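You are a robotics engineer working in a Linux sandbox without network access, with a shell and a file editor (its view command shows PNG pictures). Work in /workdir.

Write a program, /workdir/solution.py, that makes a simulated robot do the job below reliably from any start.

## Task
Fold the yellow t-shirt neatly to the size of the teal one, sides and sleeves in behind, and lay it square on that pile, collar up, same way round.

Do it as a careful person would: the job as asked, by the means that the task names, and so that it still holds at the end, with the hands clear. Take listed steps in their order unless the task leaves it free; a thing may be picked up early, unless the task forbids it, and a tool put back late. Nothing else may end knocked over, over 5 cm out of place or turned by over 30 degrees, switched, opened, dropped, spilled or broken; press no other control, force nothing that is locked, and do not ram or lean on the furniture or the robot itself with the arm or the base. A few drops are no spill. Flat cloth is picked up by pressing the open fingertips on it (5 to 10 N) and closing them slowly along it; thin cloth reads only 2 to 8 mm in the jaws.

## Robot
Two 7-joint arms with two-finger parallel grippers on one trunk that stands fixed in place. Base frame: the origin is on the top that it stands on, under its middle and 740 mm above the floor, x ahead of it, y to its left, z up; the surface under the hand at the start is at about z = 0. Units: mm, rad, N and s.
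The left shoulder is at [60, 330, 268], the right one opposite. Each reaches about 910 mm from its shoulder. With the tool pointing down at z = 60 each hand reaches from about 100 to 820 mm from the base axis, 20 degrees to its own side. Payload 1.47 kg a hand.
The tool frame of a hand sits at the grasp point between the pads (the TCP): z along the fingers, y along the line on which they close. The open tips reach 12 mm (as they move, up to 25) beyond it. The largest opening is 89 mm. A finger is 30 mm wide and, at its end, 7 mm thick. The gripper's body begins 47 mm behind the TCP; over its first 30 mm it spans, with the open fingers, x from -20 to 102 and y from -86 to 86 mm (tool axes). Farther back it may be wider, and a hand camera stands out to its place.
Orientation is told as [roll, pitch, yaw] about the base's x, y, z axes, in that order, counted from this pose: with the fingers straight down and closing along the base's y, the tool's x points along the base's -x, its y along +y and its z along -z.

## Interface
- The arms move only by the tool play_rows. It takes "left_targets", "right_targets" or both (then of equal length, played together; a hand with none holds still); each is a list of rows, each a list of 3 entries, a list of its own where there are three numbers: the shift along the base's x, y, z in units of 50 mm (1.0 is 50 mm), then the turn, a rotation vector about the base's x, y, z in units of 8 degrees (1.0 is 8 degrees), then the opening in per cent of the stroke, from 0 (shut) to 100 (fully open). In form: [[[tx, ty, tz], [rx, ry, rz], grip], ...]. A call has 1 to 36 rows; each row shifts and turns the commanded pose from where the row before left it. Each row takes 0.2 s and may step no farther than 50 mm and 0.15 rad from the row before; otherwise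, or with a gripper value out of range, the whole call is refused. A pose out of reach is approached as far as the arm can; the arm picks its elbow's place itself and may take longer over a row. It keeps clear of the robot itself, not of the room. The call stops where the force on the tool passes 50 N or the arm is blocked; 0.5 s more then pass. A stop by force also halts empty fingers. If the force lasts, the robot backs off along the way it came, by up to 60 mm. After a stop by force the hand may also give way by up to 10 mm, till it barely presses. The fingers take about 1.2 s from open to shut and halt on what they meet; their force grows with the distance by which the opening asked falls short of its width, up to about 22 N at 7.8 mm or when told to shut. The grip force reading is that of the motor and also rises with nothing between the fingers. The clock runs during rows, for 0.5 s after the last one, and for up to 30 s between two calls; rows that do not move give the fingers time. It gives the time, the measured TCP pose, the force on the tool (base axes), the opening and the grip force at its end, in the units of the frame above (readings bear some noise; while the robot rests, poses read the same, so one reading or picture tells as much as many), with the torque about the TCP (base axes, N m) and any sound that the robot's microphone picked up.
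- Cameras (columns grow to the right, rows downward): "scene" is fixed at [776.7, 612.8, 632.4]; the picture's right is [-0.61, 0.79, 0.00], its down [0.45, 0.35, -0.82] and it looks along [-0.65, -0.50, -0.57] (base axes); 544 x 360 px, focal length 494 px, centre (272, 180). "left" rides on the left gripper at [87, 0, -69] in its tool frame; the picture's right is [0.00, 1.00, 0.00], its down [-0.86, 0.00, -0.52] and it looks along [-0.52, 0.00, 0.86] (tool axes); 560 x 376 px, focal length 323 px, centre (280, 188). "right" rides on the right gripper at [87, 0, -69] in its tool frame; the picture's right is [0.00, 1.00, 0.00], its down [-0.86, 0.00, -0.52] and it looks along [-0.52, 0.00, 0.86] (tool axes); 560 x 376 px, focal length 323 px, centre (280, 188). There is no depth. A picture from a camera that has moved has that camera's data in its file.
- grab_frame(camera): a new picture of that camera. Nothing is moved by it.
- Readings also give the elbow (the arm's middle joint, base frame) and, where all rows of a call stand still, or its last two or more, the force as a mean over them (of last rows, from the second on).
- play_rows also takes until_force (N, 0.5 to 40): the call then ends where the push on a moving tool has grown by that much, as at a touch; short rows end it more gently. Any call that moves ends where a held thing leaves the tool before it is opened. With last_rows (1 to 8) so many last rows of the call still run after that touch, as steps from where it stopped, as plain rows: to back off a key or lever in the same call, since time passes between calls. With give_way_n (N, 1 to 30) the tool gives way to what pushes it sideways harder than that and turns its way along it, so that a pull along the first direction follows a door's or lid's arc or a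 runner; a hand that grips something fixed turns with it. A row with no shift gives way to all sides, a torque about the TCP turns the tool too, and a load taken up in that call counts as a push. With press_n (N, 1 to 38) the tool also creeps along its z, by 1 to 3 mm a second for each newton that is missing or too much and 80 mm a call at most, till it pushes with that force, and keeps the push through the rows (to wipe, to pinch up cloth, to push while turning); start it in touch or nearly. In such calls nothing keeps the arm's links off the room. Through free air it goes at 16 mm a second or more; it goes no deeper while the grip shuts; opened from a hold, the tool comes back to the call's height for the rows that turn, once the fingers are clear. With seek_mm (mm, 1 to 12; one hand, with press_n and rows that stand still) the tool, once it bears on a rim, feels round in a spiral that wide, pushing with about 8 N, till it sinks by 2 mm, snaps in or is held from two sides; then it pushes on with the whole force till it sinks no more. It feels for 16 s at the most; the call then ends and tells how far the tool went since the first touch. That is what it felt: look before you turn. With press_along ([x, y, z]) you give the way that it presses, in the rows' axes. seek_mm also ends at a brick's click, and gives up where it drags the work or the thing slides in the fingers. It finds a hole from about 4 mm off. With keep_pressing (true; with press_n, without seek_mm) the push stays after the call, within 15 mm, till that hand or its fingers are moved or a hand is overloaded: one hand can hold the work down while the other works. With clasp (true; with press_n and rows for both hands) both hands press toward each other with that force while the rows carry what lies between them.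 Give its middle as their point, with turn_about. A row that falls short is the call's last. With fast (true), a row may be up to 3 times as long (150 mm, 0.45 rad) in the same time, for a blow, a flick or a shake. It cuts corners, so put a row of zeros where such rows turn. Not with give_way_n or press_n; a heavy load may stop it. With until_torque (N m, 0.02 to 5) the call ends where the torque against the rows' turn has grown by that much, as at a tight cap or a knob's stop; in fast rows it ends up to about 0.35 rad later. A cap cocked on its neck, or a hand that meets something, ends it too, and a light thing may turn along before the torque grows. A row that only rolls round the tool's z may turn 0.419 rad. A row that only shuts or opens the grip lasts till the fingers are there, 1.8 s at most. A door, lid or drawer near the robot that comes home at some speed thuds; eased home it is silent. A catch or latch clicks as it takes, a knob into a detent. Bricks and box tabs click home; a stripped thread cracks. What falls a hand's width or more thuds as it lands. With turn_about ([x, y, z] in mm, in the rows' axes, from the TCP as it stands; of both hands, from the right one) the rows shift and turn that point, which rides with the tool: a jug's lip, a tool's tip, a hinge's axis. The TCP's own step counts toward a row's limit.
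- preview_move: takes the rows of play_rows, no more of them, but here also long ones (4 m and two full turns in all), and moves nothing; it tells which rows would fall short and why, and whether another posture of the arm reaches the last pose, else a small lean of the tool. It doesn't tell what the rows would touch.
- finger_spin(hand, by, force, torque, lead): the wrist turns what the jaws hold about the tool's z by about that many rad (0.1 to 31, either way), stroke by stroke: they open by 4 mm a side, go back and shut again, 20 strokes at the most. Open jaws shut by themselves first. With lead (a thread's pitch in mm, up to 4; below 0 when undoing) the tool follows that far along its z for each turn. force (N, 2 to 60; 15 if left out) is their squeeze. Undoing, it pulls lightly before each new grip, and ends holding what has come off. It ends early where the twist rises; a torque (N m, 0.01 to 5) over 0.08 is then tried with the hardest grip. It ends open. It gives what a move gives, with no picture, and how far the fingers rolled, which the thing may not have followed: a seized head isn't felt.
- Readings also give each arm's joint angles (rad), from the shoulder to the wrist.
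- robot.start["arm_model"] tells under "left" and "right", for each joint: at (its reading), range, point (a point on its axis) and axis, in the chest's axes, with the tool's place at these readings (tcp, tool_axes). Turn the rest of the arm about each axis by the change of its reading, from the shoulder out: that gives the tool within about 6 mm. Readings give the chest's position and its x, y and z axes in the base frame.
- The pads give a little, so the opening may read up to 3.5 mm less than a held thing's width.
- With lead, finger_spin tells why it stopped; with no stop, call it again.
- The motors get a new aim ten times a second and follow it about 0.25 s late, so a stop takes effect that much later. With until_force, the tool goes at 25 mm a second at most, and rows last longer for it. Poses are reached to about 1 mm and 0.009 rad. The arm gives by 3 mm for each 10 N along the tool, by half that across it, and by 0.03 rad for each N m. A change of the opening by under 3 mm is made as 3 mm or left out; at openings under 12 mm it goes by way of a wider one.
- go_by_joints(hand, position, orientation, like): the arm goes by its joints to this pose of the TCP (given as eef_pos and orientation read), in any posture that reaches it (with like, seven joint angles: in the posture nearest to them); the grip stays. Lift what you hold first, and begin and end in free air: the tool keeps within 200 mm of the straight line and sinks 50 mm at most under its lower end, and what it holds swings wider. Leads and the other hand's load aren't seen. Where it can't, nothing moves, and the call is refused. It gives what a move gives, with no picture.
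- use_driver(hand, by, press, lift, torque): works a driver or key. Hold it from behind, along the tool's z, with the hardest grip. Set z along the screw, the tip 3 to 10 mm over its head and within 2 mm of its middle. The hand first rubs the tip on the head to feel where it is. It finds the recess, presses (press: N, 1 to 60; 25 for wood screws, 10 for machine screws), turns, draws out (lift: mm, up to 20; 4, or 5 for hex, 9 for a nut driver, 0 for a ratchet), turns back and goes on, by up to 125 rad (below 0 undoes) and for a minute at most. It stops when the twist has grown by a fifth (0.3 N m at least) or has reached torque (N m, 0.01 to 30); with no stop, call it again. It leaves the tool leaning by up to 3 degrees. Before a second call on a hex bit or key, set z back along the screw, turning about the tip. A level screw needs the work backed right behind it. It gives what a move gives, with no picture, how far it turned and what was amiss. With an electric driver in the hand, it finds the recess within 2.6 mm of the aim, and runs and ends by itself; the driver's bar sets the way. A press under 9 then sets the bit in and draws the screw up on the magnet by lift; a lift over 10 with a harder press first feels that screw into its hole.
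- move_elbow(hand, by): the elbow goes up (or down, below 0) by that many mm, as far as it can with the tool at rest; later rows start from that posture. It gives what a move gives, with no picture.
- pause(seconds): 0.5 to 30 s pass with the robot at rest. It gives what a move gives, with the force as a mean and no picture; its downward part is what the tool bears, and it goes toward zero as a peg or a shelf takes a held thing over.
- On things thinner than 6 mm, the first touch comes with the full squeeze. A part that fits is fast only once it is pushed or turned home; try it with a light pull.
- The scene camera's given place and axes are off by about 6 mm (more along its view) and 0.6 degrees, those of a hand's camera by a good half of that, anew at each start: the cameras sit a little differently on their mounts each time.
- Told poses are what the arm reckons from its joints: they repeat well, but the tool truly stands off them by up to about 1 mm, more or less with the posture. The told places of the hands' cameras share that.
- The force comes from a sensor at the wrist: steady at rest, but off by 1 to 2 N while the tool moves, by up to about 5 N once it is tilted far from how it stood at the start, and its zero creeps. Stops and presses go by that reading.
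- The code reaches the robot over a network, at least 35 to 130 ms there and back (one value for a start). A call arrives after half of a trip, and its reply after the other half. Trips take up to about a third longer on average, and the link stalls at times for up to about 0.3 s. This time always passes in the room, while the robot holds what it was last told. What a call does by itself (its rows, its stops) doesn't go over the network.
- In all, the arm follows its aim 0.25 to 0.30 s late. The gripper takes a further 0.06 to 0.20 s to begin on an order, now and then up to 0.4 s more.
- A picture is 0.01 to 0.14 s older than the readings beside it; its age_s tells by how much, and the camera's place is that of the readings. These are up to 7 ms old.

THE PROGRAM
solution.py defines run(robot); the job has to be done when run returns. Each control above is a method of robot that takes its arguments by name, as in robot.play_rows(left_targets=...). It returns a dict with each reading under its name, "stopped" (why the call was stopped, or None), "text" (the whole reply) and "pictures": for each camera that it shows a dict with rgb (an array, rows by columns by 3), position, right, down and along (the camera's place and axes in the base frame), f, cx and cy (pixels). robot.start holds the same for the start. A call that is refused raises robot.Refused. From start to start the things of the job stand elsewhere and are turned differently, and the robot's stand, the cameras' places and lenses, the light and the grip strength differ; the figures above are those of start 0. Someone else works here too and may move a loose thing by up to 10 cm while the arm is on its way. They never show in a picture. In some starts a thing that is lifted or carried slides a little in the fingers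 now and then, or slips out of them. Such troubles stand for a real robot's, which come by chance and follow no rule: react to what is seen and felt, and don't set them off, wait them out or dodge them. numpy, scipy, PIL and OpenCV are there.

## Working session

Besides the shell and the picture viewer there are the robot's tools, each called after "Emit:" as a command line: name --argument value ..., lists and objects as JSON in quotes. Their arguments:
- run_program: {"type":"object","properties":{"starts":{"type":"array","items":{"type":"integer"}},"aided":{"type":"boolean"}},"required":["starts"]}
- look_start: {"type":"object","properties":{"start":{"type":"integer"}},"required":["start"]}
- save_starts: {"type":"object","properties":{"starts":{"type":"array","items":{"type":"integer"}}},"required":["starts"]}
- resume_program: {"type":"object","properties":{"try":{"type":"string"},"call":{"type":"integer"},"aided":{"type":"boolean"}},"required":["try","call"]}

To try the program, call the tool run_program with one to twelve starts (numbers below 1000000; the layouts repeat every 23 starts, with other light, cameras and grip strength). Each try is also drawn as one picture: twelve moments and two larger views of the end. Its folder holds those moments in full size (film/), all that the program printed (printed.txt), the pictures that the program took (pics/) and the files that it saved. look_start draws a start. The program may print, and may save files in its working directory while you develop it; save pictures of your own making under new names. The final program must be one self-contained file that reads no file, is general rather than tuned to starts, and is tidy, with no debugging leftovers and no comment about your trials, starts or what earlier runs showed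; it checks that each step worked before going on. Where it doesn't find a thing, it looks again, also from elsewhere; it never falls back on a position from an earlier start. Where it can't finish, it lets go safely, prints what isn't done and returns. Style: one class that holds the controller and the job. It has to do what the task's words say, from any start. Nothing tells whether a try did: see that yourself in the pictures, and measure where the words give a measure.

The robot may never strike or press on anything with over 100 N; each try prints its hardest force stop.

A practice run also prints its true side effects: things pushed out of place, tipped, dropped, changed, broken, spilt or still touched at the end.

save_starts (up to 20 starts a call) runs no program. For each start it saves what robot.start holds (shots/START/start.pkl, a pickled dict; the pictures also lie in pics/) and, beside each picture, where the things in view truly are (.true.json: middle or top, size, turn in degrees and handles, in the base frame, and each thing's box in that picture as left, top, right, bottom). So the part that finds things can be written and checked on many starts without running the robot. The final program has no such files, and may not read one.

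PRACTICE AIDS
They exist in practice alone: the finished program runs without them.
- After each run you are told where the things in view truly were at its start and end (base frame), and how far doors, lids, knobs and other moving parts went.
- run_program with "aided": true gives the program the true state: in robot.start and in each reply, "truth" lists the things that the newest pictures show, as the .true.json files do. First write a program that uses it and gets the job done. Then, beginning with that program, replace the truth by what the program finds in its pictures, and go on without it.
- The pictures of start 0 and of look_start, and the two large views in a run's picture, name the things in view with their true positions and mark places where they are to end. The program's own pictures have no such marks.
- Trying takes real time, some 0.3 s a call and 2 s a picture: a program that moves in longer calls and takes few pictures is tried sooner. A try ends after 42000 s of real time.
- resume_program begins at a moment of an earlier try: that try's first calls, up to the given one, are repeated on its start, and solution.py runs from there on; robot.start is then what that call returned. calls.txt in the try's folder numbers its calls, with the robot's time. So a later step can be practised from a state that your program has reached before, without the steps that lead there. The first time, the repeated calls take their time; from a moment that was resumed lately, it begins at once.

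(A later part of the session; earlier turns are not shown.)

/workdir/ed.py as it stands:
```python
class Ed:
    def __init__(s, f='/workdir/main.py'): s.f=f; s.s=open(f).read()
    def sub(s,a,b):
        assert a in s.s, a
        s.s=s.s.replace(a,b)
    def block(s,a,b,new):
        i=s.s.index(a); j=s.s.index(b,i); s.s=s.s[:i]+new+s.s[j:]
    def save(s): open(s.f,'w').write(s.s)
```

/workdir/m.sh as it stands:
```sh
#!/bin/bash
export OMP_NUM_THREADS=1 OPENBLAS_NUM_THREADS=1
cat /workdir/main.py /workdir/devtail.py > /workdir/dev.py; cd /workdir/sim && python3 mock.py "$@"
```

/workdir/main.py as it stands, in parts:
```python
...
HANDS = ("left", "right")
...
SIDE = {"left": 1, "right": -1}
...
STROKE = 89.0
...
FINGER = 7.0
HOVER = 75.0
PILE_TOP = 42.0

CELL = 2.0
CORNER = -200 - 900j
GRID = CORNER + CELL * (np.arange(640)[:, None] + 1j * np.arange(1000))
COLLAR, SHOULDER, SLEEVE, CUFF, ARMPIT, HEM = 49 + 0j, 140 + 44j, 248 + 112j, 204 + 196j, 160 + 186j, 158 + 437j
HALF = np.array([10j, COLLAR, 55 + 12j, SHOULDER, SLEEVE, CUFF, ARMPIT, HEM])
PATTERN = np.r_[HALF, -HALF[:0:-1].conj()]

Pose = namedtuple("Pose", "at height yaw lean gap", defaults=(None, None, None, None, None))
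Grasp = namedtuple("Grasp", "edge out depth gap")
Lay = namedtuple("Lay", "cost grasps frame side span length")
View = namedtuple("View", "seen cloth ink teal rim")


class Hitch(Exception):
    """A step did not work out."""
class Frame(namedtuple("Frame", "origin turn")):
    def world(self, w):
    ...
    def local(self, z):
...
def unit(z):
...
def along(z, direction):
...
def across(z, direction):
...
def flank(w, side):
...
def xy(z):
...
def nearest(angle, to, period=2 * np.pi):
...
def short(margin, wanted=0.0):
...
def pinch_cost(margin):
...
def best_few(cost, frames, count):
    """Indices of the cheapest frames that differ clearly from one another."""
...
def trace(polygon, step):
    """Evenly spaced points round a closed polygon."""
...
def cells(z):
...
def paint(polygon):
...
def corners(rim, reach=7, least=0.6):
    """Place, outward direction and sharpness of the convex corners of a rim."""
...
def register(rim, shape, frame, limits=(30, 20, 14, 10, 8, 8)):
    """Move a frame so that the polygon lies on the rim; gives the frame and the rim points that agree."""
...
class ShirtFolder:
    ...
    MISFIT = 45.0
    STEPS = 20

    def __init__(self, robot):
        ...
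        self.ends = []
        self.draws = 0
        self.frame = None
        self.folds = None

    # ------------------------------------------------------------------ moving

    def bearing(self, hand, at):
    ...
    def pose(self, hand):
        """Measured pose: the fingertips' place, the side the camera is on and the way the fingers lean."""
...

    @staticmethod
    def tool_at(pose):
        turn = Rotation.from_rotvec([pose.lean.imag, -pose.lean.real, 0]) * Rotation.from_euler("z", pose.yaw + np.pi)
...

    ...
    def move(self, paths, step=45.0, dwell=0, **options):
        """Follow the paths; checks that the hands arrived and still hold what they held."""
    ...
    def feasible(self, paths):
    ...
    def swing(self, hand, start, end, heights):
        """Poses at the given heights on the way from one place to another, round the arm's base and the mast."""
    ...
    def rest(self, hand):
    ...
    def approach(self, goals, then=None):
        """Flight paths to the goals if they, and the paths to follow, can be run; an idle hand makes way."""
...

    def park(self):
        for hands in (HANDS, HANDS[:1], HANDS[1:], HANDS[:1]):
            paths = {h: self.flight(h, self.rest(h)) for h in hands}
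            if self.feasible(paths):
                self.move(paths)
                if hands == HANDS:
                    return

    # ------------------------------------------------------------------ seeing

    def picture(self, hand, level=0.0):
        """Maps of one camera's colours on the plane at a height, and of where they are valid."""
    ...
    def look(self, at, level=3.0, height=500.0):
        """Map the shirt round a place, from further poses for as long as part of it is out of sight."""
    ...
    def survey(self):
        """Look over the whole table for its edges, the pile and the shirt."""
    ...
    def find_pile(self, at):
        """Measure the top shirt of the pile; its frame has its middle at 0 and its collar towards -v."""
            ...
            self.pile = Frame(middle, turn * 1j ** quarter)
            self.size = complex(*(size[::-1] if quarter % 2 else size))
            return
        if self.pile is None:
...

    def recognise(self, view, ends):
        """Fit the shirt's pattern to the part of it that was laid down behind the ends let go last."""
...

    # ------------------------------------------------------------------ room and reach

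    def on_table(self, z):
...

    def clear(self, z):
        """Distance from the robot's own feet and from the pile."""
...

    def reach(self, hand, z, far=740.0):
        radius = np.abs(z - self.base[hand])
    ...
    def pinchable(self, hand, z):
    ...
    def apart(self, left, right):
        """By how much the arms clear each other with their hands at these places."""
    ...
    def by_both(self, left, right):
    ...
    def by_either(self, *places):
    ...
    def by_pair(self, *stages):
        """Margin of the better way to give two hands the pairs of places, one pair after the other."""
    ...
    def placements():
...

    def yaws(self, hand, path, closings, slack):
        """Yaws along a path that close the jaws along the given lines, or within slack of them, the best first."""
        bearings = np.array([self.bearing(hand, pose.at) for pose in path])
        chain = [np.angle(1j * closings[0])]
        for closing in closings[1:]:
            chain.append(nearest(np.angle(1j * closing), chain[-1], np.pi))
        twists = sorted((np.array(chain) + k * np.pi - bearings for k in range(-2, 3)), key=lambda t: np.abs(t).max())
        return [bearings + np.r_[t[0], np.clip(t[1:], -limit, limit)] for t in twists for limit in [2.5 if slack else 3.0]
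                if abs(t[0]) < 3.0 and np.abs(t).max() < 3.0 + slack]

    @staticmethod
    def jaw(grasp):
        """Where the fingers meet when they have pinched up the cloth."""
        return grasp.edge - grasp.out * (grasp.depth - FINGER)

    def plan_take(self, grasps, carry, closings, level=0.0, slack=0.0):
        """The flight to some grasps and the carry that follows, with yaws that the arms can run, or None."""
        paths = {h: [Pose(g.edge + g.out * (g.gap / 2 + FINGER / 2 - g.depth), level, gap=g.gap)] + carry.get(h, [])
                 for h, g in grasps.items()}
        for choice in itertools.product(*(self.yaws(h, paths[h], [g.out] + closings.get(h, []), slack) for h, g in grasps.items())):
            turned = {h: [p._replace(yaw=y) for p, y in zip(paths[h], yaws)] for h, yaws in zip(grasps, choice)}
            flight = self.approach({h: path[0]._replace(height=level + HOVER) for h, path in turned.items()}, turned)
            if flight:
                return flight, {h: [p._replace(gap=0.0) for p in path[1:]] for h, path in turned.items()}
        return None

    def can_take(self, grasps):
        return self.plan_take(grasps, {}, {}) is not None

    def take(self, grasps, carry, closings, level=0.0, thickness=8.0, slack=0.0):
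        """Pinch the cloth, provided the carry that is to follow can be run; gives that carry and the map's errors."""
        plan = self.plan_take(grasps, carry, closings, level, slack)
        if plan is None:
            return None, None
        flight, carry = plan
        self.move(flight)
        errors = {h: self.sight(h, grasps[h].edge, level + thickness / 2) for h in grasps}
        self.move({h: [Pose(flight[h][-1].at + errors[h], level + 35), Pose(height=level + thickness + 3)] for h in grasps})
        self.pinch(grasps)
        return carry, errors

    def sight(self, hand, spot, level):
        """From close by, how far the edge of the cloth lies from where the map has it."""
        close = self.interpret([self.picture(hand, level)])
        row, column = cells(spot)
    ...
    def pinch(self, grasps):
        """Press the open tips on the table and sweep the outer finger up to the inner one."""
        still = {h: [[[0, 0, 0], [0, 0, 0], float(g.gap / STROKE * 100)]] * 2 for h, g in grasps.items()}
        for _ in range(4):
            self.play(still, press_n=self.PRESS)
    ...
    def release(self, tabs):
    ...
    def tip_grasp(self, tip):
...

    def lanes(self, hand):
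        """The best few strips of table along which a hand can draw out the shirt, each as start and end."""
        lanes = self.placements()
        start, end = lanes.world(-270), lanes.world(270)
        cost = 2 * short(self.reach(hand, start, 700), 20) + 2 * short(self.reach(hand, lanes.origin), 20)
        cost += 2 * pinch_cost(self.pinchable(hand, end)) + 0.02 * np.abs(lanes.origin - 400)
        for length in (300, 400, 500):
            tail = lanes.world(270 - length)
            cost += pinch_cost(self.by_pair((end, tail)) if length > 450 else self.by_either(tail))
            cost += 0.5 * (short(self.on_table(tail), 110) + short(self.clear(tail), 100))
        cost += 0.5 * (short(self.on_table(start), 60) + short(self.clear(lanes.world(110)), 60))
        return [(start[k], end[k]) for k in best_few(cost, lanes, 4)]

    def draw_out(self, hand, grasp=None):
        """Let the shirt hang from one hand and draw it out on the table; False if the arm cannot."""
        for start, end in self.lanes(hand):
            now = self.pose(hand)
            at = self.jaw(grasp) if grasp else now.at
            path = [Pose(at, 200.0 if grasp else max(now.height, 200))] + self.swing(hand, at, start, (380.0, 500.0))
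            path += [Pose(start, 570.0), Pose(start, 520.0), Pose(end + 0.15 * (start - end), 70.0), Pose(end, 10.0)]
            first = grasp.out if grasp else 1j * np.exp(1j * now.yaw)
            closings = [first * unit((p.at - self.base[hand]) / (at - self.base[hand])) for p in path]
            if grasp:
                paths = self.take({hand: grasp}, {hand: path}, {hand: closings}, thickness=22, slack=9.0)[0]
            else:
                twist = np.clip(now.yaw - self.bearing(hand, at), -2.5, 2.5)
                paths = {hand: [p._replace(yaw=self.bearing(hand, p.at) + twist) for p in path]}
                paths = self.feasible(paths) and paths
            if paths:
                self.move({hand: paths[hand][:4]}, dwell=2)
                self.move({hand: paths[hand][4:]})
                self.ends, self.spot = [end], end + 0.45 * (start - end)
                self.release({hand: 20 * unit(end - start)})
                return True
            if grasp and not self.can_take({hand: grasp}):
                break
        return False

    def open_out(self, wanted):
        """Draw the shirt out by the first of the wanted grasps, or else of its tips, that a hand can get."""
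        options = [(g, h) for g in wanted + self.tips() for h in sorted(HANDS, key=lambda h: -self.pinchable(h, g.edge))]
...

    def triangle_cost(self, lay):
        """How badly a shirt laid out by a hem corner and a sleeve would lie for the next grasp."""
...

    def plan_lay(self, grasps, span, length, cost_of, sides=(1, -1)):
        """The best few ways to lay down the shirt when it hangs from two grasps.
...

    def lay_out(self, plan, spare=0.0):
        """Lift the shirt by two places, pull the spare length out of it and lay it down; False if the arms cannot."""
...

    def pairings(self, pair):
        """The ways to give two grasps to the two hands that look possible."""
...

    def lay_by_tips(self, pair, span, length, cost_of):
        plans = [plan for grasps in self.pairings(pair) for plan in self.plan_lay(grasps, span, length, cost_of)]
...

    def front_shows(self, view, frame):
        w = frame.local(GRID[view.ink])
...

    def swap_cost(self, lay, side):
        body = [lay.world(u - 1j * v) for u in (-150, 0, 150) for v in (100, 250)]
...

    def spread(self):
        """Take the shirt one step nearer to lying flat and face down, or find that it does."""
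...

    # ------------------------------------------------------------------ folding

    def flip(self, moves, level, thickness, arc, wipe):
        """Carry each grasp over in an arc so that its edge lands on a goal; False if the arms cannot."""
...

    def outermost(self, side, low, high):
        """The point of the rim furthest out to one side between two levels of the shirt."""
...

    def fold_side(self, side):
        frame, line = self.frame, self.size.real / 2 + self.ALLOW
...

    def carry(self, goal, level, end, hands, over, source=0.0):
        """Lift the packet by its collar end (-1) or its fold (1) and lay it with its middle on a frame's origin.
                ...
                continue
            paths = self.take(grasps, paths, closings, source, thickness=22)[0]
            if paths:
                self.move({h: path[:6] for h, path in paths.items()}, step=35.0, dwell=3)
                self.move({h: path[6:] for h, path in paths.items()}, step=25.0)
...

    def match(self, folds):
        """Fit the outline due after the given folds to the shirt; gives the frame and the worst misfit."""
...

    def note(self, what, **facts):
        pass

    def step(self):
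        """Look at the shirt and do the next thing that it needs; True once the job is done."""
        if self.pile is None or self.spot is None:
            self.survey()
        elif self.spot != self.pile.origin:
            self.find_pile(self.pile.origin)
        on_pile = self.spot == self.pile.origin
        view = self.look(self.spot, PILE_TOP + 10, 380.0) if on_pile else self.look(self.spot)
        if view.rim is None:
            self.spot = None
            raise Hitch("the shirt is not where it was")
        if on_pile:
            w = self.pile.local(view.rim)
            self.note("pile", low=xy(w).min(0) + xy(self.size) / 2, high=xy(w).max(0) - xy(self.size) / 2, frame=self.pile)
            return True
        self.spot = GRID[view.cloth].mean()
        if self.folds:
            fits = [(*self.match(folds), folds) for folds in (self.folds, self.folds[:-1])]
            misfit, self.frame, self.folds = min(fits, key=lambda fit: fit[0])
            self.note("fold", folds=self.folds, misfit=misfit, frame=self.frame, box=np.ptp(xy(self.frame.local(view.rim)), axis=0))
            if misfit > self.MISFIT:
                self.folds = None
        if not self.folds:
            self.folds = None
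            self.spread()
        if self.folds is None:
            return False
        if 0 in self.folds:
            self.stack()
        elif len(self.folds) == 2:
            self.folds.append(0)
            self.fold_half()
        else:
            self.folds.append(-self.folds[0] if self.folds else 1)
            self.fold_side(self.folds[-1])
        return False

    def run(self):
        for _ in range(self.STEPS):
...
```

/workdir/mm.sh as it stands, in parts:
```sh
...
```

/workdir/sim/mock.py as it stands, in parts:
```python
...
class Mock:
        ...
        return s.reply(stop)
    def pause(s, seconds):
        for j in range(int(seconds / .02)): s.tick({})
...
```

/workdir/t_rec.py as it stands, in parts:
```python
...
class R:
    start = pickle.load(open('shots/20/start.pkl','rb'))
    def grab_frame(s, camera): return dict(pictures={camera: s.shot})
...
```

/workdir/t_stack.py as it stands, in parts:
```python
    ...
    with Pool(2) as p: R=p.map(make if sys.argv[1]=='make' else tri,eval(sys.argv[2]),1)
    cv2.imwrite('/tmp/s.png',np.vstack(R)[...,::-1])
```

```bash
cd /workdir; cp main.py main_008.py; python3 - <<'E'
from ed import Ed
e=Ed()
e.sub('''Lay = namedtuple("Lay", "cost grasps frame side span length")
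''','''Plan = namedtuple("Plan", "grasps level flight carry")
Lay = namedtuple("Lay", "cost grasps frame side span drape")
''')
e.sub('''PATTERN = np.r_[HALF, -HALF[:0:-1].conj()]
''','''PATTERN = np.r_[HALF, -HALF[:0:-1].conj()]

# One half of the table area that the shirt brushes over when it is laid down behind two hands.
DIAGONAL_DRAPE = np.array([250 + 20j, 170 - 310j])
SLEEVE_DRAPE = np.array([240 + 20j, 240 - 60j, 170 - 90j, 170 - 330j])
SIDE_DRAPE = np.array([190 + 20j, 220 - 300j, 170 - 400j])
HEM_DRAPE = np.array([160 + 20j, 160 - 225j, 215 - 225j, 225 - 360j, 130 - 422j])
''')
e.sub('''        self.draws = 0
        self.frame = None
''','''        self.draws = 0
        self.lays = 0
        self.restarts = 0
        self.frame = None
''')
e.sub('''    STEPS = 20
''','''    STEPS = 30
''')
# parking
e.block('''    def park(self):''','''    # ------------------------------------------------------------------ seeing''','''    def park(self):
        """Take both hands out of the way and the elbows up."""
        for hands in (HANDS, HANDS[:1], HANDS[1:], HANDS[:1]):
            paths = {h: self.flight(h, self.rest(h)) for h in hands if abs(self.pose(h).at - self.rest(h).at) > 20}
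            if paths and self.feasible(paths):
                self.move(paths)
        for hand in HANDS:
            with contextlib.suppress(self.robot.Refused):
                self.state = self.robot.move_elbow(hand=hand, by=300)

''')
e.sub('''            self.size = complex(*(size[::-1] if quarter % 2 else size))
''','''            self.size = complex(*(size[::-1] if quarter % 2 else size)) + PILE_RIM
''')
e.sub('''PILE_TOP = 42.0
''','''PILE_TOP = 42.0
PILE_RIM = 10 + 14j
''')
e.block('''    def recognise(self, view, ends):''','''    # ------------------------------------------------------------------ room and reach''','''    def recognise(self, ends):
        """Score and frame of the best fit of the pattern: to all the cloth, or to what lies behind the ends let go last."""
        view = self.view
        if ends:
            line = unit(ends[1] - ends[0])
            line *= np.sign(across(GRID[view.cloth].mean() - ends[0], line))
        inner = GRID[paint(500 + PATTERN)][::37] - 500
        inner = inner[np.abs(inner.real) < 150]
        rim = view.rim[self.on_table(view.rim) > 6]
        best = (-np.inf, None)
        for (place, out, _), (corner, bisector, _) in itertools.product(corners(view.rim), corners(trace(PATTERN, 4.0), least=1.1)):
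            frame, agree = register(rim, PATTERN, Frame(place - out / bisector * corner, out / bisector))
            spots = frame.world(inner)
            missing = (self.on_table(spots) > 6) & ~view.cloth[cells(spots)]
            score = agree.sum() - missing.sum()
            if ends:
                score = max(score, agree[across(rim - ends[0], line) > 25].sum() - missing[across(spots - ends[0], line) > 50].sum())
            if 4.0 * score > best[0]:
                best = (4.0 * score, frame)
        return best

''')
e.block('''    def clear(self, z):''','''    def reach(self''','''    def off_pile(self, z):
        w = self.pile.local(z)
        x, y = np.abs(w.real) - self.size.real / 2, np.abs(w.imag) - self.size.imag / 2
        return np.hypot(np.maximum(x, 0), np.maximum(y, 0)) + np.minimum(np.maximum(x, y), 0) - 8

    def clear(self, z):
        """Distance from the robot's own feet and from the pile."""
        return np.min([self.off_pile(z), np.abs(z - 10) - 55] + [np.abs(z - base) - 65 for base in self.base.values()], axis=0)

    def brushing(self, frame, half):
        """How far cloth would reach into the pile if it covered a symmetric polygon."""
        rim = trace(np.r_[half, -half[::-1].conj()], 50.0)
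        return short(np.min([self.off_pile(frame.world(w)) for w in np.r_[rim, (rim[::4] + rim.mean()) / 2]], axis=0), 10)

''')
e.block('''    def yaws(self''','''    @staticmethod
    def jaw''','''    def yaws(self, hand, path, closings, slack):
        """Yaws along a path that close the jaws along the given lines, or within slack of them, the best first."""
        bearings = np.array([self.bearing(hand, pose.at) for pose in path])
        chain = [np.angle(1j * closings[0])]
        for closing in closings[1:]:
            chain.append(nearest(np.angle(1j * closing), chain[-1], np.pi))
        twists = sorted((np.array(chain) + k * np.pi - bearings for k in range(-2, 3)), key=lambda t: np.abs(t).max())
        limit = 3.0 - min(slack, 1) / 2
        return [bearings + np.r_[t[0], np.clip(t[1:], -limit, limit)] for t in twists if abs(t[0]) < 3.0 and np.abs(t).max() < 3.0 + slack]

    @staticmethod
    def hands_clear(left, right):
        """Whether the grippers and their cameras keep off each other in two poses."""
        parts, radii = np.array([0, 80, 40j, -40j]), np.array([52, 30, 26, 26])
        a, b = (pose.at + np.exp(1j * pose.yaw) * parts for pose in (left, right))
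        return (np.abs(a[:, None] - b) > radii[:, None] + radii + 8).all()

''')
e.block('''    def plan_take(self''','''    def sight(self''','''    def plan_take(self, grasps, carry, closings, level=0.0, slack=0.0):
        """The flight to some grasps and the carry that is to follow, with yaws that the arms can run, or None."""
        paths = {h: [Pose(g.edge + g.out * (g.gap / 2 + FINGER / 2 - g.depth), level, gap=g.gap)] + carry.get(h, [])
                 for h, g in grasps.items()}
        for hand, grasp in grasps.items():
            tips = paths[hand][0].at + grasp.out * ((grasp.gap / 2 + FINGER) * np.array([[1], [-1]]) + [15j, -15j])
            if not level and self.off_pile(tips).min() < 2:
                return None
        for choice in itertools.product(*(self.yaws(h, paths[h], [g.out] + closings.get(h, []), slack) for h, g in grasps.items())):
            turned = {h: [p._replace(yaw=y) for p, y in zip(paths[h], yaws)] for h, yaws in zip(grasps, choice)}
            if len(grasps) == 2 and not all(self.hands_clear(*poses) for poses in zip(*turned.values())):
                continue
            flight = self.approach({h: path[0]._replace(height=level + HOVER) for h, path in turned.items()}, turned)
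            if flight:
                return Plan(grasps, level, flight, {h: [p._replace(gap=0.0) for p in path[1:]] for h, path in turned.items()})
        return None

    def take(self, plan, thickness, trust):
        """Fly to the grasps, correct them from close by as far as that can be trusted, and pinch; gives the corrections."""
        grasps, level, flight, _ = plan
        self.move(flight)
        errors = {h: self.sight(h, grasps[h].edge, level + thickness / 2) for h in grasps}
        errors = {h: unit(error) * min(abs(error), trust) for h, error in errors.items()}
        self.move({h: [Pose(flight[h][-1].at + errors[h], level + thickness + 25)] + [Pose(height=level + thickness + rest) for rest in (12, 4, 0)]
                   for h in grasps})
        self.pinch(grasps)
        return errors

''')
e.sub('''float(g.gap / STROKE * 100)]] * 2 for h, g in grasps.items()}
        for _ in range(4):''','''float(g.gap / STROKE * 100)]] * 4 for h, g in grasps.items()}
        for _ in range(6):''')
# lanes, draw
e.block('''    def lanes(self, hand):''','''    def triangle_cost(''','''    def lanes(self, hand):
        """The best few strips of table along which a hand can draw out the shirt, each as start and end."""
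        lanes = self.placements()
        keep = self.pinchable(hand, lanes.world(270)) > -30
        lanes = Frame(lanes.origin[keep], lanes.turn[keep])
        start, end = lanes.world(-270), lanes.world(270)
        cost = 2 * short(self.reach(hand, start, 700), 20) + 2 * short(self.reach(hand, lanes.origin), 20)
        cost += 2 * pinch_cost(self.pinchable(hand, end)) + 0.02 * np.abs(lanes.origin - 400)
        for length in (300, 400, 500):
            tail = lanes.world(270 - length)
            cost += pinch_cost(self.by_pair((end, tail)) if length > 450 else self.by_either(tail))
            cost += 0.5 * (short(self.on_table(tail), 110) + short(self.clear(tail), 100))
        cost += 0.5 * (short(self.on_table(start), 60) + short(self.clear(lanes.world(110)), 60))
        cost += 2 * self.brushing(Frame(end, -1j * lanes.turn), np.array([30, 95 - 300j, 95 - 560j]))
        return [(start[k], end[k]) for k in best_few(cost, lanes, 4)]

    def draw_out(self, hand, grasp=None):
        """Let the shirt hang from one hand and draw it out on the table; False if the arm cannot."""
        now = self.pose(hand)
        at = self.jaw(grasp) if grasp else now.at
        for start, end in self.lanes(hand):
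            lift = at + 0.3 * (self.spot - at) if self.reach(hand, at + 0.3 * (self.spot - at)) > 0 else at
            path = [Pose(at, max(now.height * (not grasp), 200.0)), Pose(lift, 520.0)] + self.swing(hand, lift, start, (590.0, 590.0))
            path += [Pose(start, 590.0), Pose(start, 520.0), Pose(end + 0.15 * (start - end), 70.0), Pose(end, 10.0)]
            if grasp:
                closings = [grasp.out * unit((p.at - self.base[hand]) / (at - self.base[hand])) for p in path]
                plan = self.plan_take({hand: grasp}, {hand: path}, {hand: closings}, slack=9.0)
                if plan is None:
                    continue
                self.take(plan, 20.0, 8.0)
                path = plan.carry[hand]
            else:
                twist = np.clip(now.yaw - self.bearing(hand, at), -2.5, 2.5)
                path = [p._replace(yaw=self.bearing(hand, p.at) + twist) for p in path]
                if not self.feasible({hand: path}):
                    continue
            self.move({hand: path[:5]}, dwell=2)
            self.move({hand: path[5:]})
            self.ends, self.spot = [end], end + 0.45 * (start - end)
            self.release({hand: 20 * unit(end - start)})
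            return True
        return False

    def open_out(self, wanted):
        """Draw the shirt out by the first of the wanted grasps, or else of its tips, that a hand can get."""
        options = [(g, h) for g in wanted + self.tips() for h in sorted(HANDS, key=lambda h: -self.pinchable(h, g.edge))]
        options.sort(key=lambda o: short(self.pinchable(o[1], o[0].edge), -10) // 15)
        if not any(self.plan_take({hand: grasp}, {}, {}) and self.draw_out(hand, grasp) for grasp, hand in options[:12]):
            raise Hitch("no tip of the shirt is in reach")

''')
e.block('''    def plan_lay(self''','''    @staticmethod
    def between''','''    def plan_lay(self, grasps, span, drape, cost_of, sides=(1, -1)):
        """The best few ways to lay down the shirt when it hangs from two grasps.

        A lay's frame has the held ends at -span/2 and span/2 and the cloth at negative v; the left
        hand is at side * span/2.
        """
        plans, everywhere, length = [], self.placements(), -drape[-1].imag
        now = [self.jaw(grasps[h]) for h in HANDS]
        for side in sides:
            left, right = (everywhere.world(s * span / 2) for s in (side, -side))
            keep = np.nonzero(self.by_both(left, right) > -45)[0]
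            lay, left, right = Frame(everywhere.origin[keep], everywhere.turn[keep]), left[keep], right[keep]
            cost = 3 * pinch_cost(self.by_both(left, right)) + cost_of(lay) + 0.02 * np.abs(lay.world(-0.5j * length) - 400)
            cost += 3 * self.brushing(lay, drape) + 0.4 * self.brushing(lay, drape[-2:] - 60j)
            left, right = (z - 1j * lay.turn * (length + 20) for z in (left, right))
            cost += 2 * (short(self.reach("left", left, 790)) + short(self.reach("right", right, 790)))
            cost += sum(short(self.apart(*self.between(now, (left, right), share)), 50) for share in (0.35, 0.7, 1))
            cost += 4 * np.abs(np.angle((left - right) / (now[0] - now[1]))) + short(self.by_both(*now), 5)
            plans += [Lay(cost[k], grasps, Frame(lay.origin[k], lay.turn[k]), side, span, drape) for k in best_few(cost, lay, 3)]
        return sorted(plans, key=lambda plan: plan.cost)

''')
e.block('''    def lay_out(self''','''    def pairings(self''','''    def lay_out(self, lay, spare=0.0):
        """Lift the shirt by two places, pull the spare length out of it and lay it down; False if the arms cannot."""
        _, grasps, frame, side, span, drape = lay
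        way, line, length = 1j * frame.turn, side * frame.turn, -drape[-1].imag
        ends = frame.origin + line * (span - spare) / 2 * np.array([1, -1])
        for run_up in np.arange(length + 90, length - 40, -10):
            if min(self.reach(h, end - way * run_up, 780) for h, end in zip(HANDS, ends)) > 15 and \\
                    (run_up < length + 20 or not self.brushing(frame, drape[-2:] + 1j * (length - run_up))):
                break
        now, paths, closings = [self.jaw(grasps[h]) for h in HANDS], {}, {}
        lifts = [(self.between(now, ends - way * run_up, share), (length + 85) * rise)
                 for share, rise in ((0, 0.3), (0.12, 0.9), (0.55, 1), (1, 1))]
        for k, hand in enumerate(HANDS):
            touch = ends[k] - way * (run_up - 10)
            paths[hand] = [Pose(pair[k], height) for pair, height in lifts]
            paths[hand] += [Pose(touch, length - 20), Pose(touch + way * (length - 90), 70.0), Pose(ends[k] - way * 25, 22.0), Pose(ends[k], 7.0)]
            closings[hand] = [1j * (pair[0] - pair[1]) for pair, _ in lifts] + [way] * 2 + [way + SIDE[hand] * line] * 2
        plan = self.plan_take(grasps, paths, closings, slack=1.5)
        if plan is None:
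            return False
        self.take(plan, 11.0, 8.0)
        paths = plan.carry
        if spare:
            self.move({h: path[:4] for h, path in paths.items()})
            self.move({h: [Pose(path[3].at + SIDE[h] * line * spare * 0.8)] for h, path in paths.items()}, until_force=2.5)
            gain = (abs(self.pose("left").at - self.pose("right").at) - (span - spare) - 8) / 2
            paths = {h: [p._replace(at=p.at + SIDE[h] * line * gain) for p in path[4:]] for h, path in paths.items()}
        self.move(paths)
        self.ends, self.spot = [self.pose(h).at for h in HANDS], frame.world(-0.5j * length)
        self.release({h: way * 30 for h in HANDS})
        return True

''')
e.block('''    def lay_by_tips(self''','''    def front_shows(self''','''    def lay_by_tips(self, pairs, drape, cost_of):
        """Lay the shirt out taut by whichever of some pairs of grasps suits the arms best."""
        lays = [lay for a, b in pairs for grasps in self.pairings((a, b))
                for lay in self.plan_lay(grasps, abs(a.edge - b.edge) - 30, drape, cost_of)]
        return any(self.lay_out(lay, 40.0) for lay in sorted(lays, key=lambda lay: lay.cost)[:6])

    def end_grasp(self, end, out):
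        """A grasp at the tip of the cloth that lies furthest out near where a hand let go."""
        near = self.view.rim[np.abs(self.view.rim - end) < 75]
        return self.tip_grasp(near[np.argmax(along(near, out))]) if len(near) else None

    def landmark(self, frame, corner, ends):
        """A grasp at a corner of the pattern, if that corner shows or was let go last."""
        expected = frame.world(corner)
        for end in ends:
            if abs(end - expected) < (95 if corner.imag > ARMPIT.imag else 140):
                return self.end_grasp(end, unit(end - np.mean(ends)) + 0.6 * unit(expected - frame.world(230j)))
        for place, out, _ in sorted(corners(self.view.rim), key=lambda c: abs(c[0] - expected)):
            if abs(place - expected) < (32 if corner.imag > ARMPIT.imag else 55) and self.on_table(place) > 8:
                return Grasp(place, out, *self.CORNER_GRASP)
        return None

    def neighbours(self, ends):
        """Pairs of grasps: the tip that hung lowest between two ends, with either of those ends."""
        rim = self.view.rim
        apex = self.tip_grasp(rim[np.argmax(np.abs(across(rim - ends[0], unit(ends[1] - ends[0]))))])
        grasps = [self.end_grasp(end, unit(end - np.mean(ends)) + 0.6 * unit(end - apex.edge)) for end in ends]
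        return [(apex, grasp) for grasp in grasps if grasp and abs(grasp.edge - apex.edge) > 230]

''')
e.block('''    def front_shows(self''','''    def swap_cost(self''','''    def front_shows(self, frame):
        w = frame.local(GRID[self.view.ink])
        return ((np.abs(w.real) < 90) & (np.abs(w.imag - 170) < 75)).sum() * CELL ** 2 > 250

    def lay_by_hem(self, hems, frame, front_up):
        """Lay the shirt out by its hem corners: face down for folding, or so that the hands can swap corners."""
        span, lays = 2 * (HEM.real - 0.7 * (self.CORNER_GRASP[0] - FINGER)) + 4, []
        for grasps in self.pairings(hems):
            down = np.sign(along(grasps["left"].edge - grasps["right"].edge, frame.turn)) * (-1 if front_up else 1)
            flat = self.plan_lay(grasps, span, HEM_DRAPE, lambda lay: self.folding_cost(Frame(lay.world(1j * HEM_DRAPE[-1].imag), lay.turn)))
            lays += [lay for lay in flat if lay.side == down]
            if min(lay.cost for lay in lays) > flat[0].cost + 50:
                for side in (1, -1):
                    swaps = self.plan_lay(grasps, span, HEM_DRAPE, lambda lay: self.swap_cost(lay, side), [side])
                    lays += [lay._replace(cost=lay.cost + flat[0].cost + 30) for lay in swaps]
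        return any(self.lay_out(lay) for lay in sorted(lays, key=lambda lay: lay.cost)[:5])

''')
e.block('''    def spread(self):''','''    # ------------------------------------------------------------------ folding''','''    def lay_by_length(self, end):
        """Take a drawn-out shirt by its two ends, or draw it out again by its tail if it is short."""
        rim = self.view.rim
        tail = rim[np.argmax(np.abs(rim - end))]
        head = rim[np.argmax(np.abs(rim - tail) - np.abs(rim - end) / 2)]
        pair = self.tip_grasp(tail), self.tip_grasp(head)
        self.draws += 1
        self.note("drawn", score=abs(head - tail), ends=[head, tail])
        if abs(head - tail) > 490 - 25 * self.draws and self.lay_by_tips([pair], DIAGONAL_DRAPE, self.triangle_cost):
            self.draws = self.lays = 0
        else:
            self.open_out([pair[0]])

    def spread(self):
        """Take the shirt one step nearer to lying flat and face down; True if it does and can be folded there."""
        ends, self.ends = self.ends, []
        if len(ends) == 1:
            return self.lay_by_length(ends[0])
        score, frame = self.recognise(ends)
        known = score > 330
        hems, sleeves = ([known and self.landmark(frame, flank(w, s), ends) for s in (1, -1)] for w in (HEM, SLEEVE))
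        front_up = known and self.front_shows(frame)
        misfit, self.frame = self.match(frame, []) if known else (np.inf, None)
        self.note("spread", score=score, hems=[bool(g) for g in hems], sleeves=[bool(g) for g in sleeves], front=front_up, misfit=misfit, frame=frame, ends=ends)
        if misfit < 20 + 3 * (self.lays + self.restarts) and not front_up and self.foldable():
            return True
        self.lays += 1
        if self.lays > 6 or not (all(hems) and self.lays != 4 and self.lay_by_hem(hems, frame, front_up) or
                                 all(sleeves) and self.lay_by_tips([sleeves], SLEEVE_DRAPE, self.hem_cost) or
                                 all(hems) and self.lay_by_hem(hems, frame, front_up) or
                                 ends and self.lay_by_tips(self.neighbours(ends), SIDE_DRAPE, self.hem_cost)):
            self.restarts += bool(ends)
            self.lays = 0
            self.open_out([g for g in hems + sleeves if g] + self.tips()[self.restarts % 3:])
        return False

''')
e.block('''    def flip(self''','''    def outermost(self''','''    def plan_flip(self, moves, level, arc):
        """A plan to carry each grasp over in an arc so that its edge lands on a goal, or None."""
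        for hands in sorted(itertools.permutations(HANDS, len(moves)),
                            key=lambda hs: -min(self.pinchable(h, z) for h, (g, goal) in zip(hs, moves) for z in (g.edge, goal))):
            grasps, paths = {}, {}
            for hand, (grasp, goal) in sorted(zip(hands, moves)):
                start = self.jaw(grasp)
                end = goal - unit(goal - start) * (grasp.depth - FINGER)
                roll = unit(goal - start) * self.ROLL
                grasps[hand] = grasp
                paths[hand] = [Pose(start + (end - start) * share, level + arc * abs(end - start) * rise, lean=roll * share if self.ROLL else None)
                               for share, rise in ((0.04, 0.3), (0.22, 0.8), (0.5, 1), (0.78, 0.75), (0.96, 0.25), (1, 0))]
            if len(moves) == 2 and min(self.apart(a.at, b.at) for a, b in zip(*paths.values())) < -15:
                continue
            plan = self.plan_take(grasps, paths, {h: [grasps[h].out] * 6 for h in hands}, slack=0.25)
            if plan:
                return plan
        return None

    def flip(self, plan, thickness, wipe):
        if plan is None:
            raise Hitch("the fold is out of reach")
        errors = self.take(plan, thickness, 12.0)
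        self.move({h: [p._replace(at=p.at + errors[h]) for p in path] for h, path in plan.carry.items()}, step=30.0)
        self.release({h: -grasp.out * (grasp.depth + 12) * wipe for h, grasp in plan.grasps.items()})

''')
e.block('''    def fold_side(self''','''    def carry(self''','''    def side_moves(self, side):
        """Grasps at the sleeve and at the hem on one side, each with the place where its edge is to land."""
        frame, crease, moves = self.frame, side * (self.size.real / 2 + self.ALLOW), []
        for low, high, extra in ((105, 135, 8), (HEM.imag - 38, HEM.imag - 30, 0)):
            w = self.outermost(side, low, high)
            moves.append((Grasp(frame.world(w), side * frame.turn, self.SIDE_GRASP[0] + extra, self.SIDE_GRASP[1] + extra),
                          frame.world(2 * crease - w.conjugate())))
        return moves

    def half_moves(self, places):
        """Grasps at the end of the shirt, at the given places across it, that fold it to the pile's length."""
        frame, end = self.frame, self.HALF_END
        w, crease = frame.local(self.view.rim), self.size.imag + end * self.HALF_ALLOW
        edges = [u + 1j * end * (end * w[np.abs(w.real - u) < 8].imag).max() for u in places]
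        return [(Grasp(frame.world(edge), end * 1j * frame.turn, *self.HEM_GRASP), frame.world(edge.conjugate() + 2j * crease)) for edge in edges]

    def foldable(self):
        """Whether both sleeves lie outside the body and the arms can make all the folds where the shirt lies."""
        flips = [[move] for side in (1, -1) for move in self.side_moves(side)]
        flips.append(self.half_moves(np.array([1, -1]) * (self.size.real / 2 - 20)))
        return min(side * self.outermost(side, 105, 190).real for side in (1, -1)) > 180 - 8 * self.lays and \\
            all(self.plan_flip(moves, 13.0, self.ARC) for moves in flips)

    def fold_side(self, side):
        moves = self.side_moves(side)
        plan = self.TOGETHER and self.plan_flip(moves, 13.0, self.ARC)
        if not plan:
            self.flip(self.plan_flip(moves[:1], 13.0, self.ARC), 6.0, self.WIPE)
            self.look(self.frame.world(220j))
            self.note("sleeve", frame=self.frame)
            self.park()
            plan = self.plan_flip([(self.side_moves(side)[1][0], moves[1][1])], 11.0, self.ARC)
        self.flip(plan, 6.0, self.WIPE)

    def fold_half(self):
        """Fold the upper half over the lower one, which turns the front upwards."""
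        frame, end = self.frame, self.HALF_END
        places = [self.outermost(side, *((40, 70) if end < 0 else (HEM.imag - 45, HEM.imag - 25))).real - 20 * side for side in (1, -1)]
        plan = self.TWO_HALF and self.plan_flip(self.half_moves(places), 20.0, self.HALF_ARC)
        self.flip(plan or self.plan_flip(self.half_moves([np.mean(places)]), 20.0, self.HALF_ARC), 11.0, self.HALF_WIPE)
        if end < 0:
            self.frame = Frame(frame.world(2j * (self.size.imag + end * self.HALF_ALLOW)), -frame.turn)
        self.spot = self.frame.world(115j)

''')
e.sub('''            paths = self.take(grasps, paths, closings, source, thickness=22)[0]
            if paths:
''','''            plan = self.plan_take(grasps, paths, closings, source)
            if plan:
                self.take(plan, 20.0, 8.0)
                paths = plan.carry
''')
e.block('''    def match(self''','''    def note(self''','''    def match(self, guess, folds):
        """Fit the outline due after the given folds to the shirt; gives the worst misfit and the frame.

        Sleeves that are still to be folded and the very corners of the hem may lie as they like.
        """
        shape, rim = self.shape(folds), self.view.rim
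        rim, due = rim[self.on_table(rim) > 6], trace(shape, 4.0)
        middle = guess.world(shape.mean()) + GRID[self.view.cloth].mean() - GRID[paint(guess.world(shape))].mean()

        def counts(frame, z):
            w = frame.local(z)
            free = (np.abs(w.real) > 145) & (np.abs(w.imag - 115) < 115) & (np.abs(w.real) < 270) & ~np.isin(np.sign(w.real), folds)
            return z[~free & (np.abs(np.abs(w.real) + 1j * w.imag - HEM) > 25) & (self.on_table(z) > 14)]

        fits = []
        for turn in guess.turn * np.exp(1j * np.array([0, -0.3, 0.3])):
            frame = register(rim, shape, Frame(middle - turn * shape.mean(), turn), (40, 30, 20, 16, 14, 14))[0]
            pairs = (counts(frame, frame.world(due)), rim), (counts(frame, rim), frame.world(due))
            fits.append((max(cKDTree(xy(b)).query(xy(a))[0].max() for a, b in pairs), frame))
        return min(fits, key=lambda fit: fit[0])

''')
e.block('''    def step(self):''','''    def run(self):''','''    def step(self):
        """Look at the shirt and do the next thing that it needs; True once the job is done."""
        if self.pile is None or self.spot is None:
            self.survey()
        elif self.spot != self.pile.origin:
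            self.find_pile(self.pile.origin)
        on_pile = self.spot == self.pile.origin
        view = self.look(self.spot, PILE_TOP + 10, 380.0) if on_pile else self.look(self.spot, 3.0 + len(self.folds) ** 2)
        if view.rim is None:
            self.spot = None
            raise Hitch("the shirt is not where it was")
        self.park()
        if on_pile:
            w = self.pile.local(view.rim)
            self.note("pile", low=xy(w).min(0) + xy(self.size) / 2, high=xy(w).max(0) - xy(self.size) / 2, frame=self.pile)
            return True
        self.spot = GRID[view.cloth].mean()
        if self.folds:
            fits = [(*self.match(self.frame, folds), folds) for folds in (self.folds, self.folds[:-1])]
            misfit, self.frame, self.folds = min(fits, key=lambda fit: fit[0])
            self.note("fold", folds=self.folds, misfit=misfit, frame=self.frame, box=np.ptp(xy(self.frame.local(view.rim)), axis=0))
            if misfit > self.MISFIT:
                self.folds = []
        if not (self.folds or self.spread()):
            return False
        if 0 in self.folds:
            self.stack()
        elif len(self.folds) == 2:
            self.folds.append(0)
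            self.fold_half()
        else:
            self.folds.append(-self.folds[0] if self.folds else 1)
            self.fold_side(self.folds[-1])
        return False

''')
e.sub("        self.folds = None\n\n    # ---","        self.folds = []\n\n    # ---")
e.save()
m=Ed('sim/mock.py')
m.sub("    def pause(s, seconds):","    def move_elbow(s, hand, by): return s.pause(.5)\n    def pause(s, seconds):")
m.save()
E
cat > t_rec2.py <<'E'
import glob, re, pickle, numpy as np, cv2, viz, sys
exec(open('main.py').read())
class R:
    start = pickle.load(open('shots/20/start.pkl','rb'))
ims=[]
for f in sys.argv[2:]:
    d=np.load(f.replace('note','view').replace('.png','.npz')); j=ShirtFolder(R()); j.edges=[(n,x.real) for n,x in d['edges']]
    j.pile=Frame(*d['pile'][:2]); j.size=189+229j
    v=j.view=View(d['seen'],d['cloth'],d['ink'],None,d['rim']); ends=list(d['ends'])
    score,frame=j.recognise(ends); known=score>330
    hems,sl=([known and j.landmark(frame,flank(w,s),ends) for s in (1,-1)] for w in (HEM,SLEEVE))
    mis=j.match(frame,[])[0] if known else 999
    kind,gs=('hem',hems) if all(hems) else ('sleeves',sl) if all(sl) else ('apex',[g for p in j.neighbours(ends) for g in p] if ends else [])
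    im=cv2.resize(d['rgb'],None,fx=2,fy=2)
    def dots(z,c,s=0):
        for a,b in zip(*cells(np.atleast_1d(z))): cv2.circle(im,(2*int(b),2*int(a)),s,c,-1)
    dots(frame.world(trace(PATTERN,8.)),(0,200,255),2); dots(np.array(ends),(255,0,255),5)
    for g in gs: dots(g.edge-g.out*np.arange(-16,35,3),(255,0,0),5)
    a,b=cells(v.rim.mean()); im=np.pad(im,((320,320),(320,320),(0,0)))[2*a:2*a+640,2*b:2*b+640].copy()
    cv2.putText(im,f'{f[14:-4].replace("note","")} {score:.0f} {kind} m{mis:.0f} F{j.front_shows(frame)*1}',(5,35),0,1.2,(255,255,255),3); ims.append(im)
viz.sheet(ims,int(sys.argv[1]),'/tmp/s.png',(250,250))
E
time python3 t_rec2.py 8 $(cat /tmp/diag.txt)
```

```text
real	0m5.207s
user	0m4.934s
sys	0m0.250s
```

View /tmp/s.png

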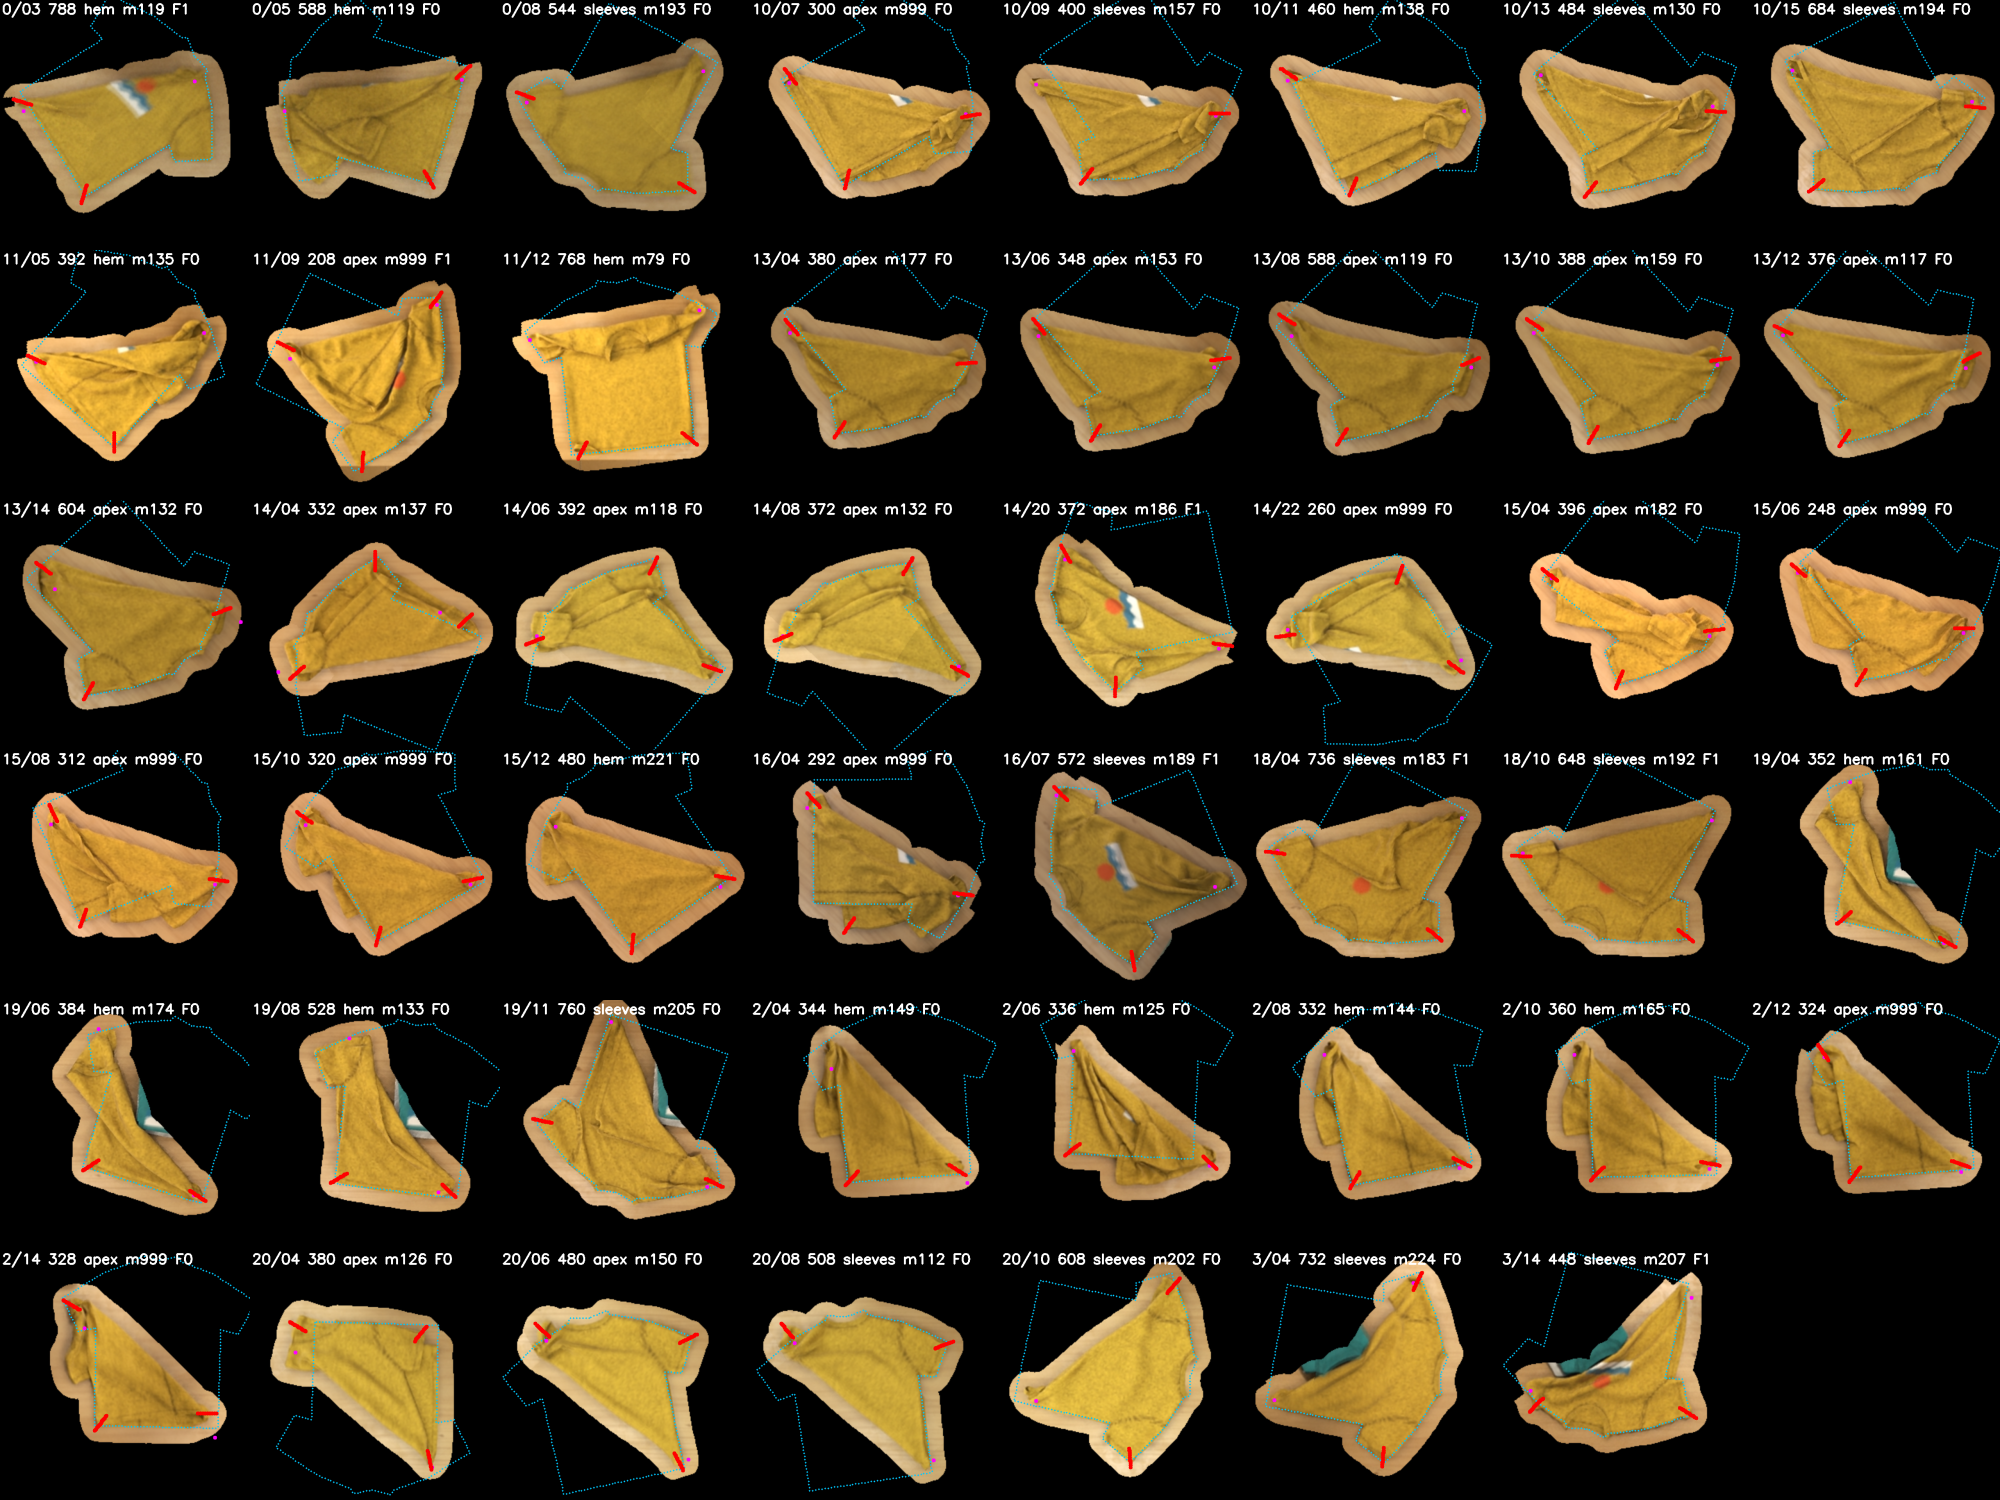

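```bash
cd /workdir; python3 t_rec2.py 8 runs/008_start0/note{09,10,11,12,13}.png runs/008_start11/note{13,15,16,17,18}.png runs/008_start16/note{08,09,10,11,12,13,14}.png runs/008_start18/note{05,06,07,08,12,13,14}.png runs/008_start19/note{09,12,13}.png runs/008_start15/note13.png; ./mm.sh "[18,20,2,0,16,13]" ""
```

```text
20 L20 FAIL t=1043 act=645 prev=152 wall=322 {'edges': [-209.0, -78.0, 213.0, 160.0], 'neck': [-129, 320], 'top': 64, 'red': 0, 'fill': 0.17} | Not done: the yellow shirt does not lie folded on the pile. | ['447 torn out', '1035 the force on the left tool passed 50 N']
18 L18 FAIL t=1154 act=999 prev=162 wall=502 {'edges': [-495.0, -317.0, -223.0, -228.0], 'neck': [-258, -189], 'top': 50, 'red': 0, 'fill': 0.0} | Not done: the yellow shirt does not lie folded on the pile. | ['451 the force on the left tool passed 50 N', '487 torn out', '933 right: stretched or joint at its end [0.59, -0.48, 0.
```

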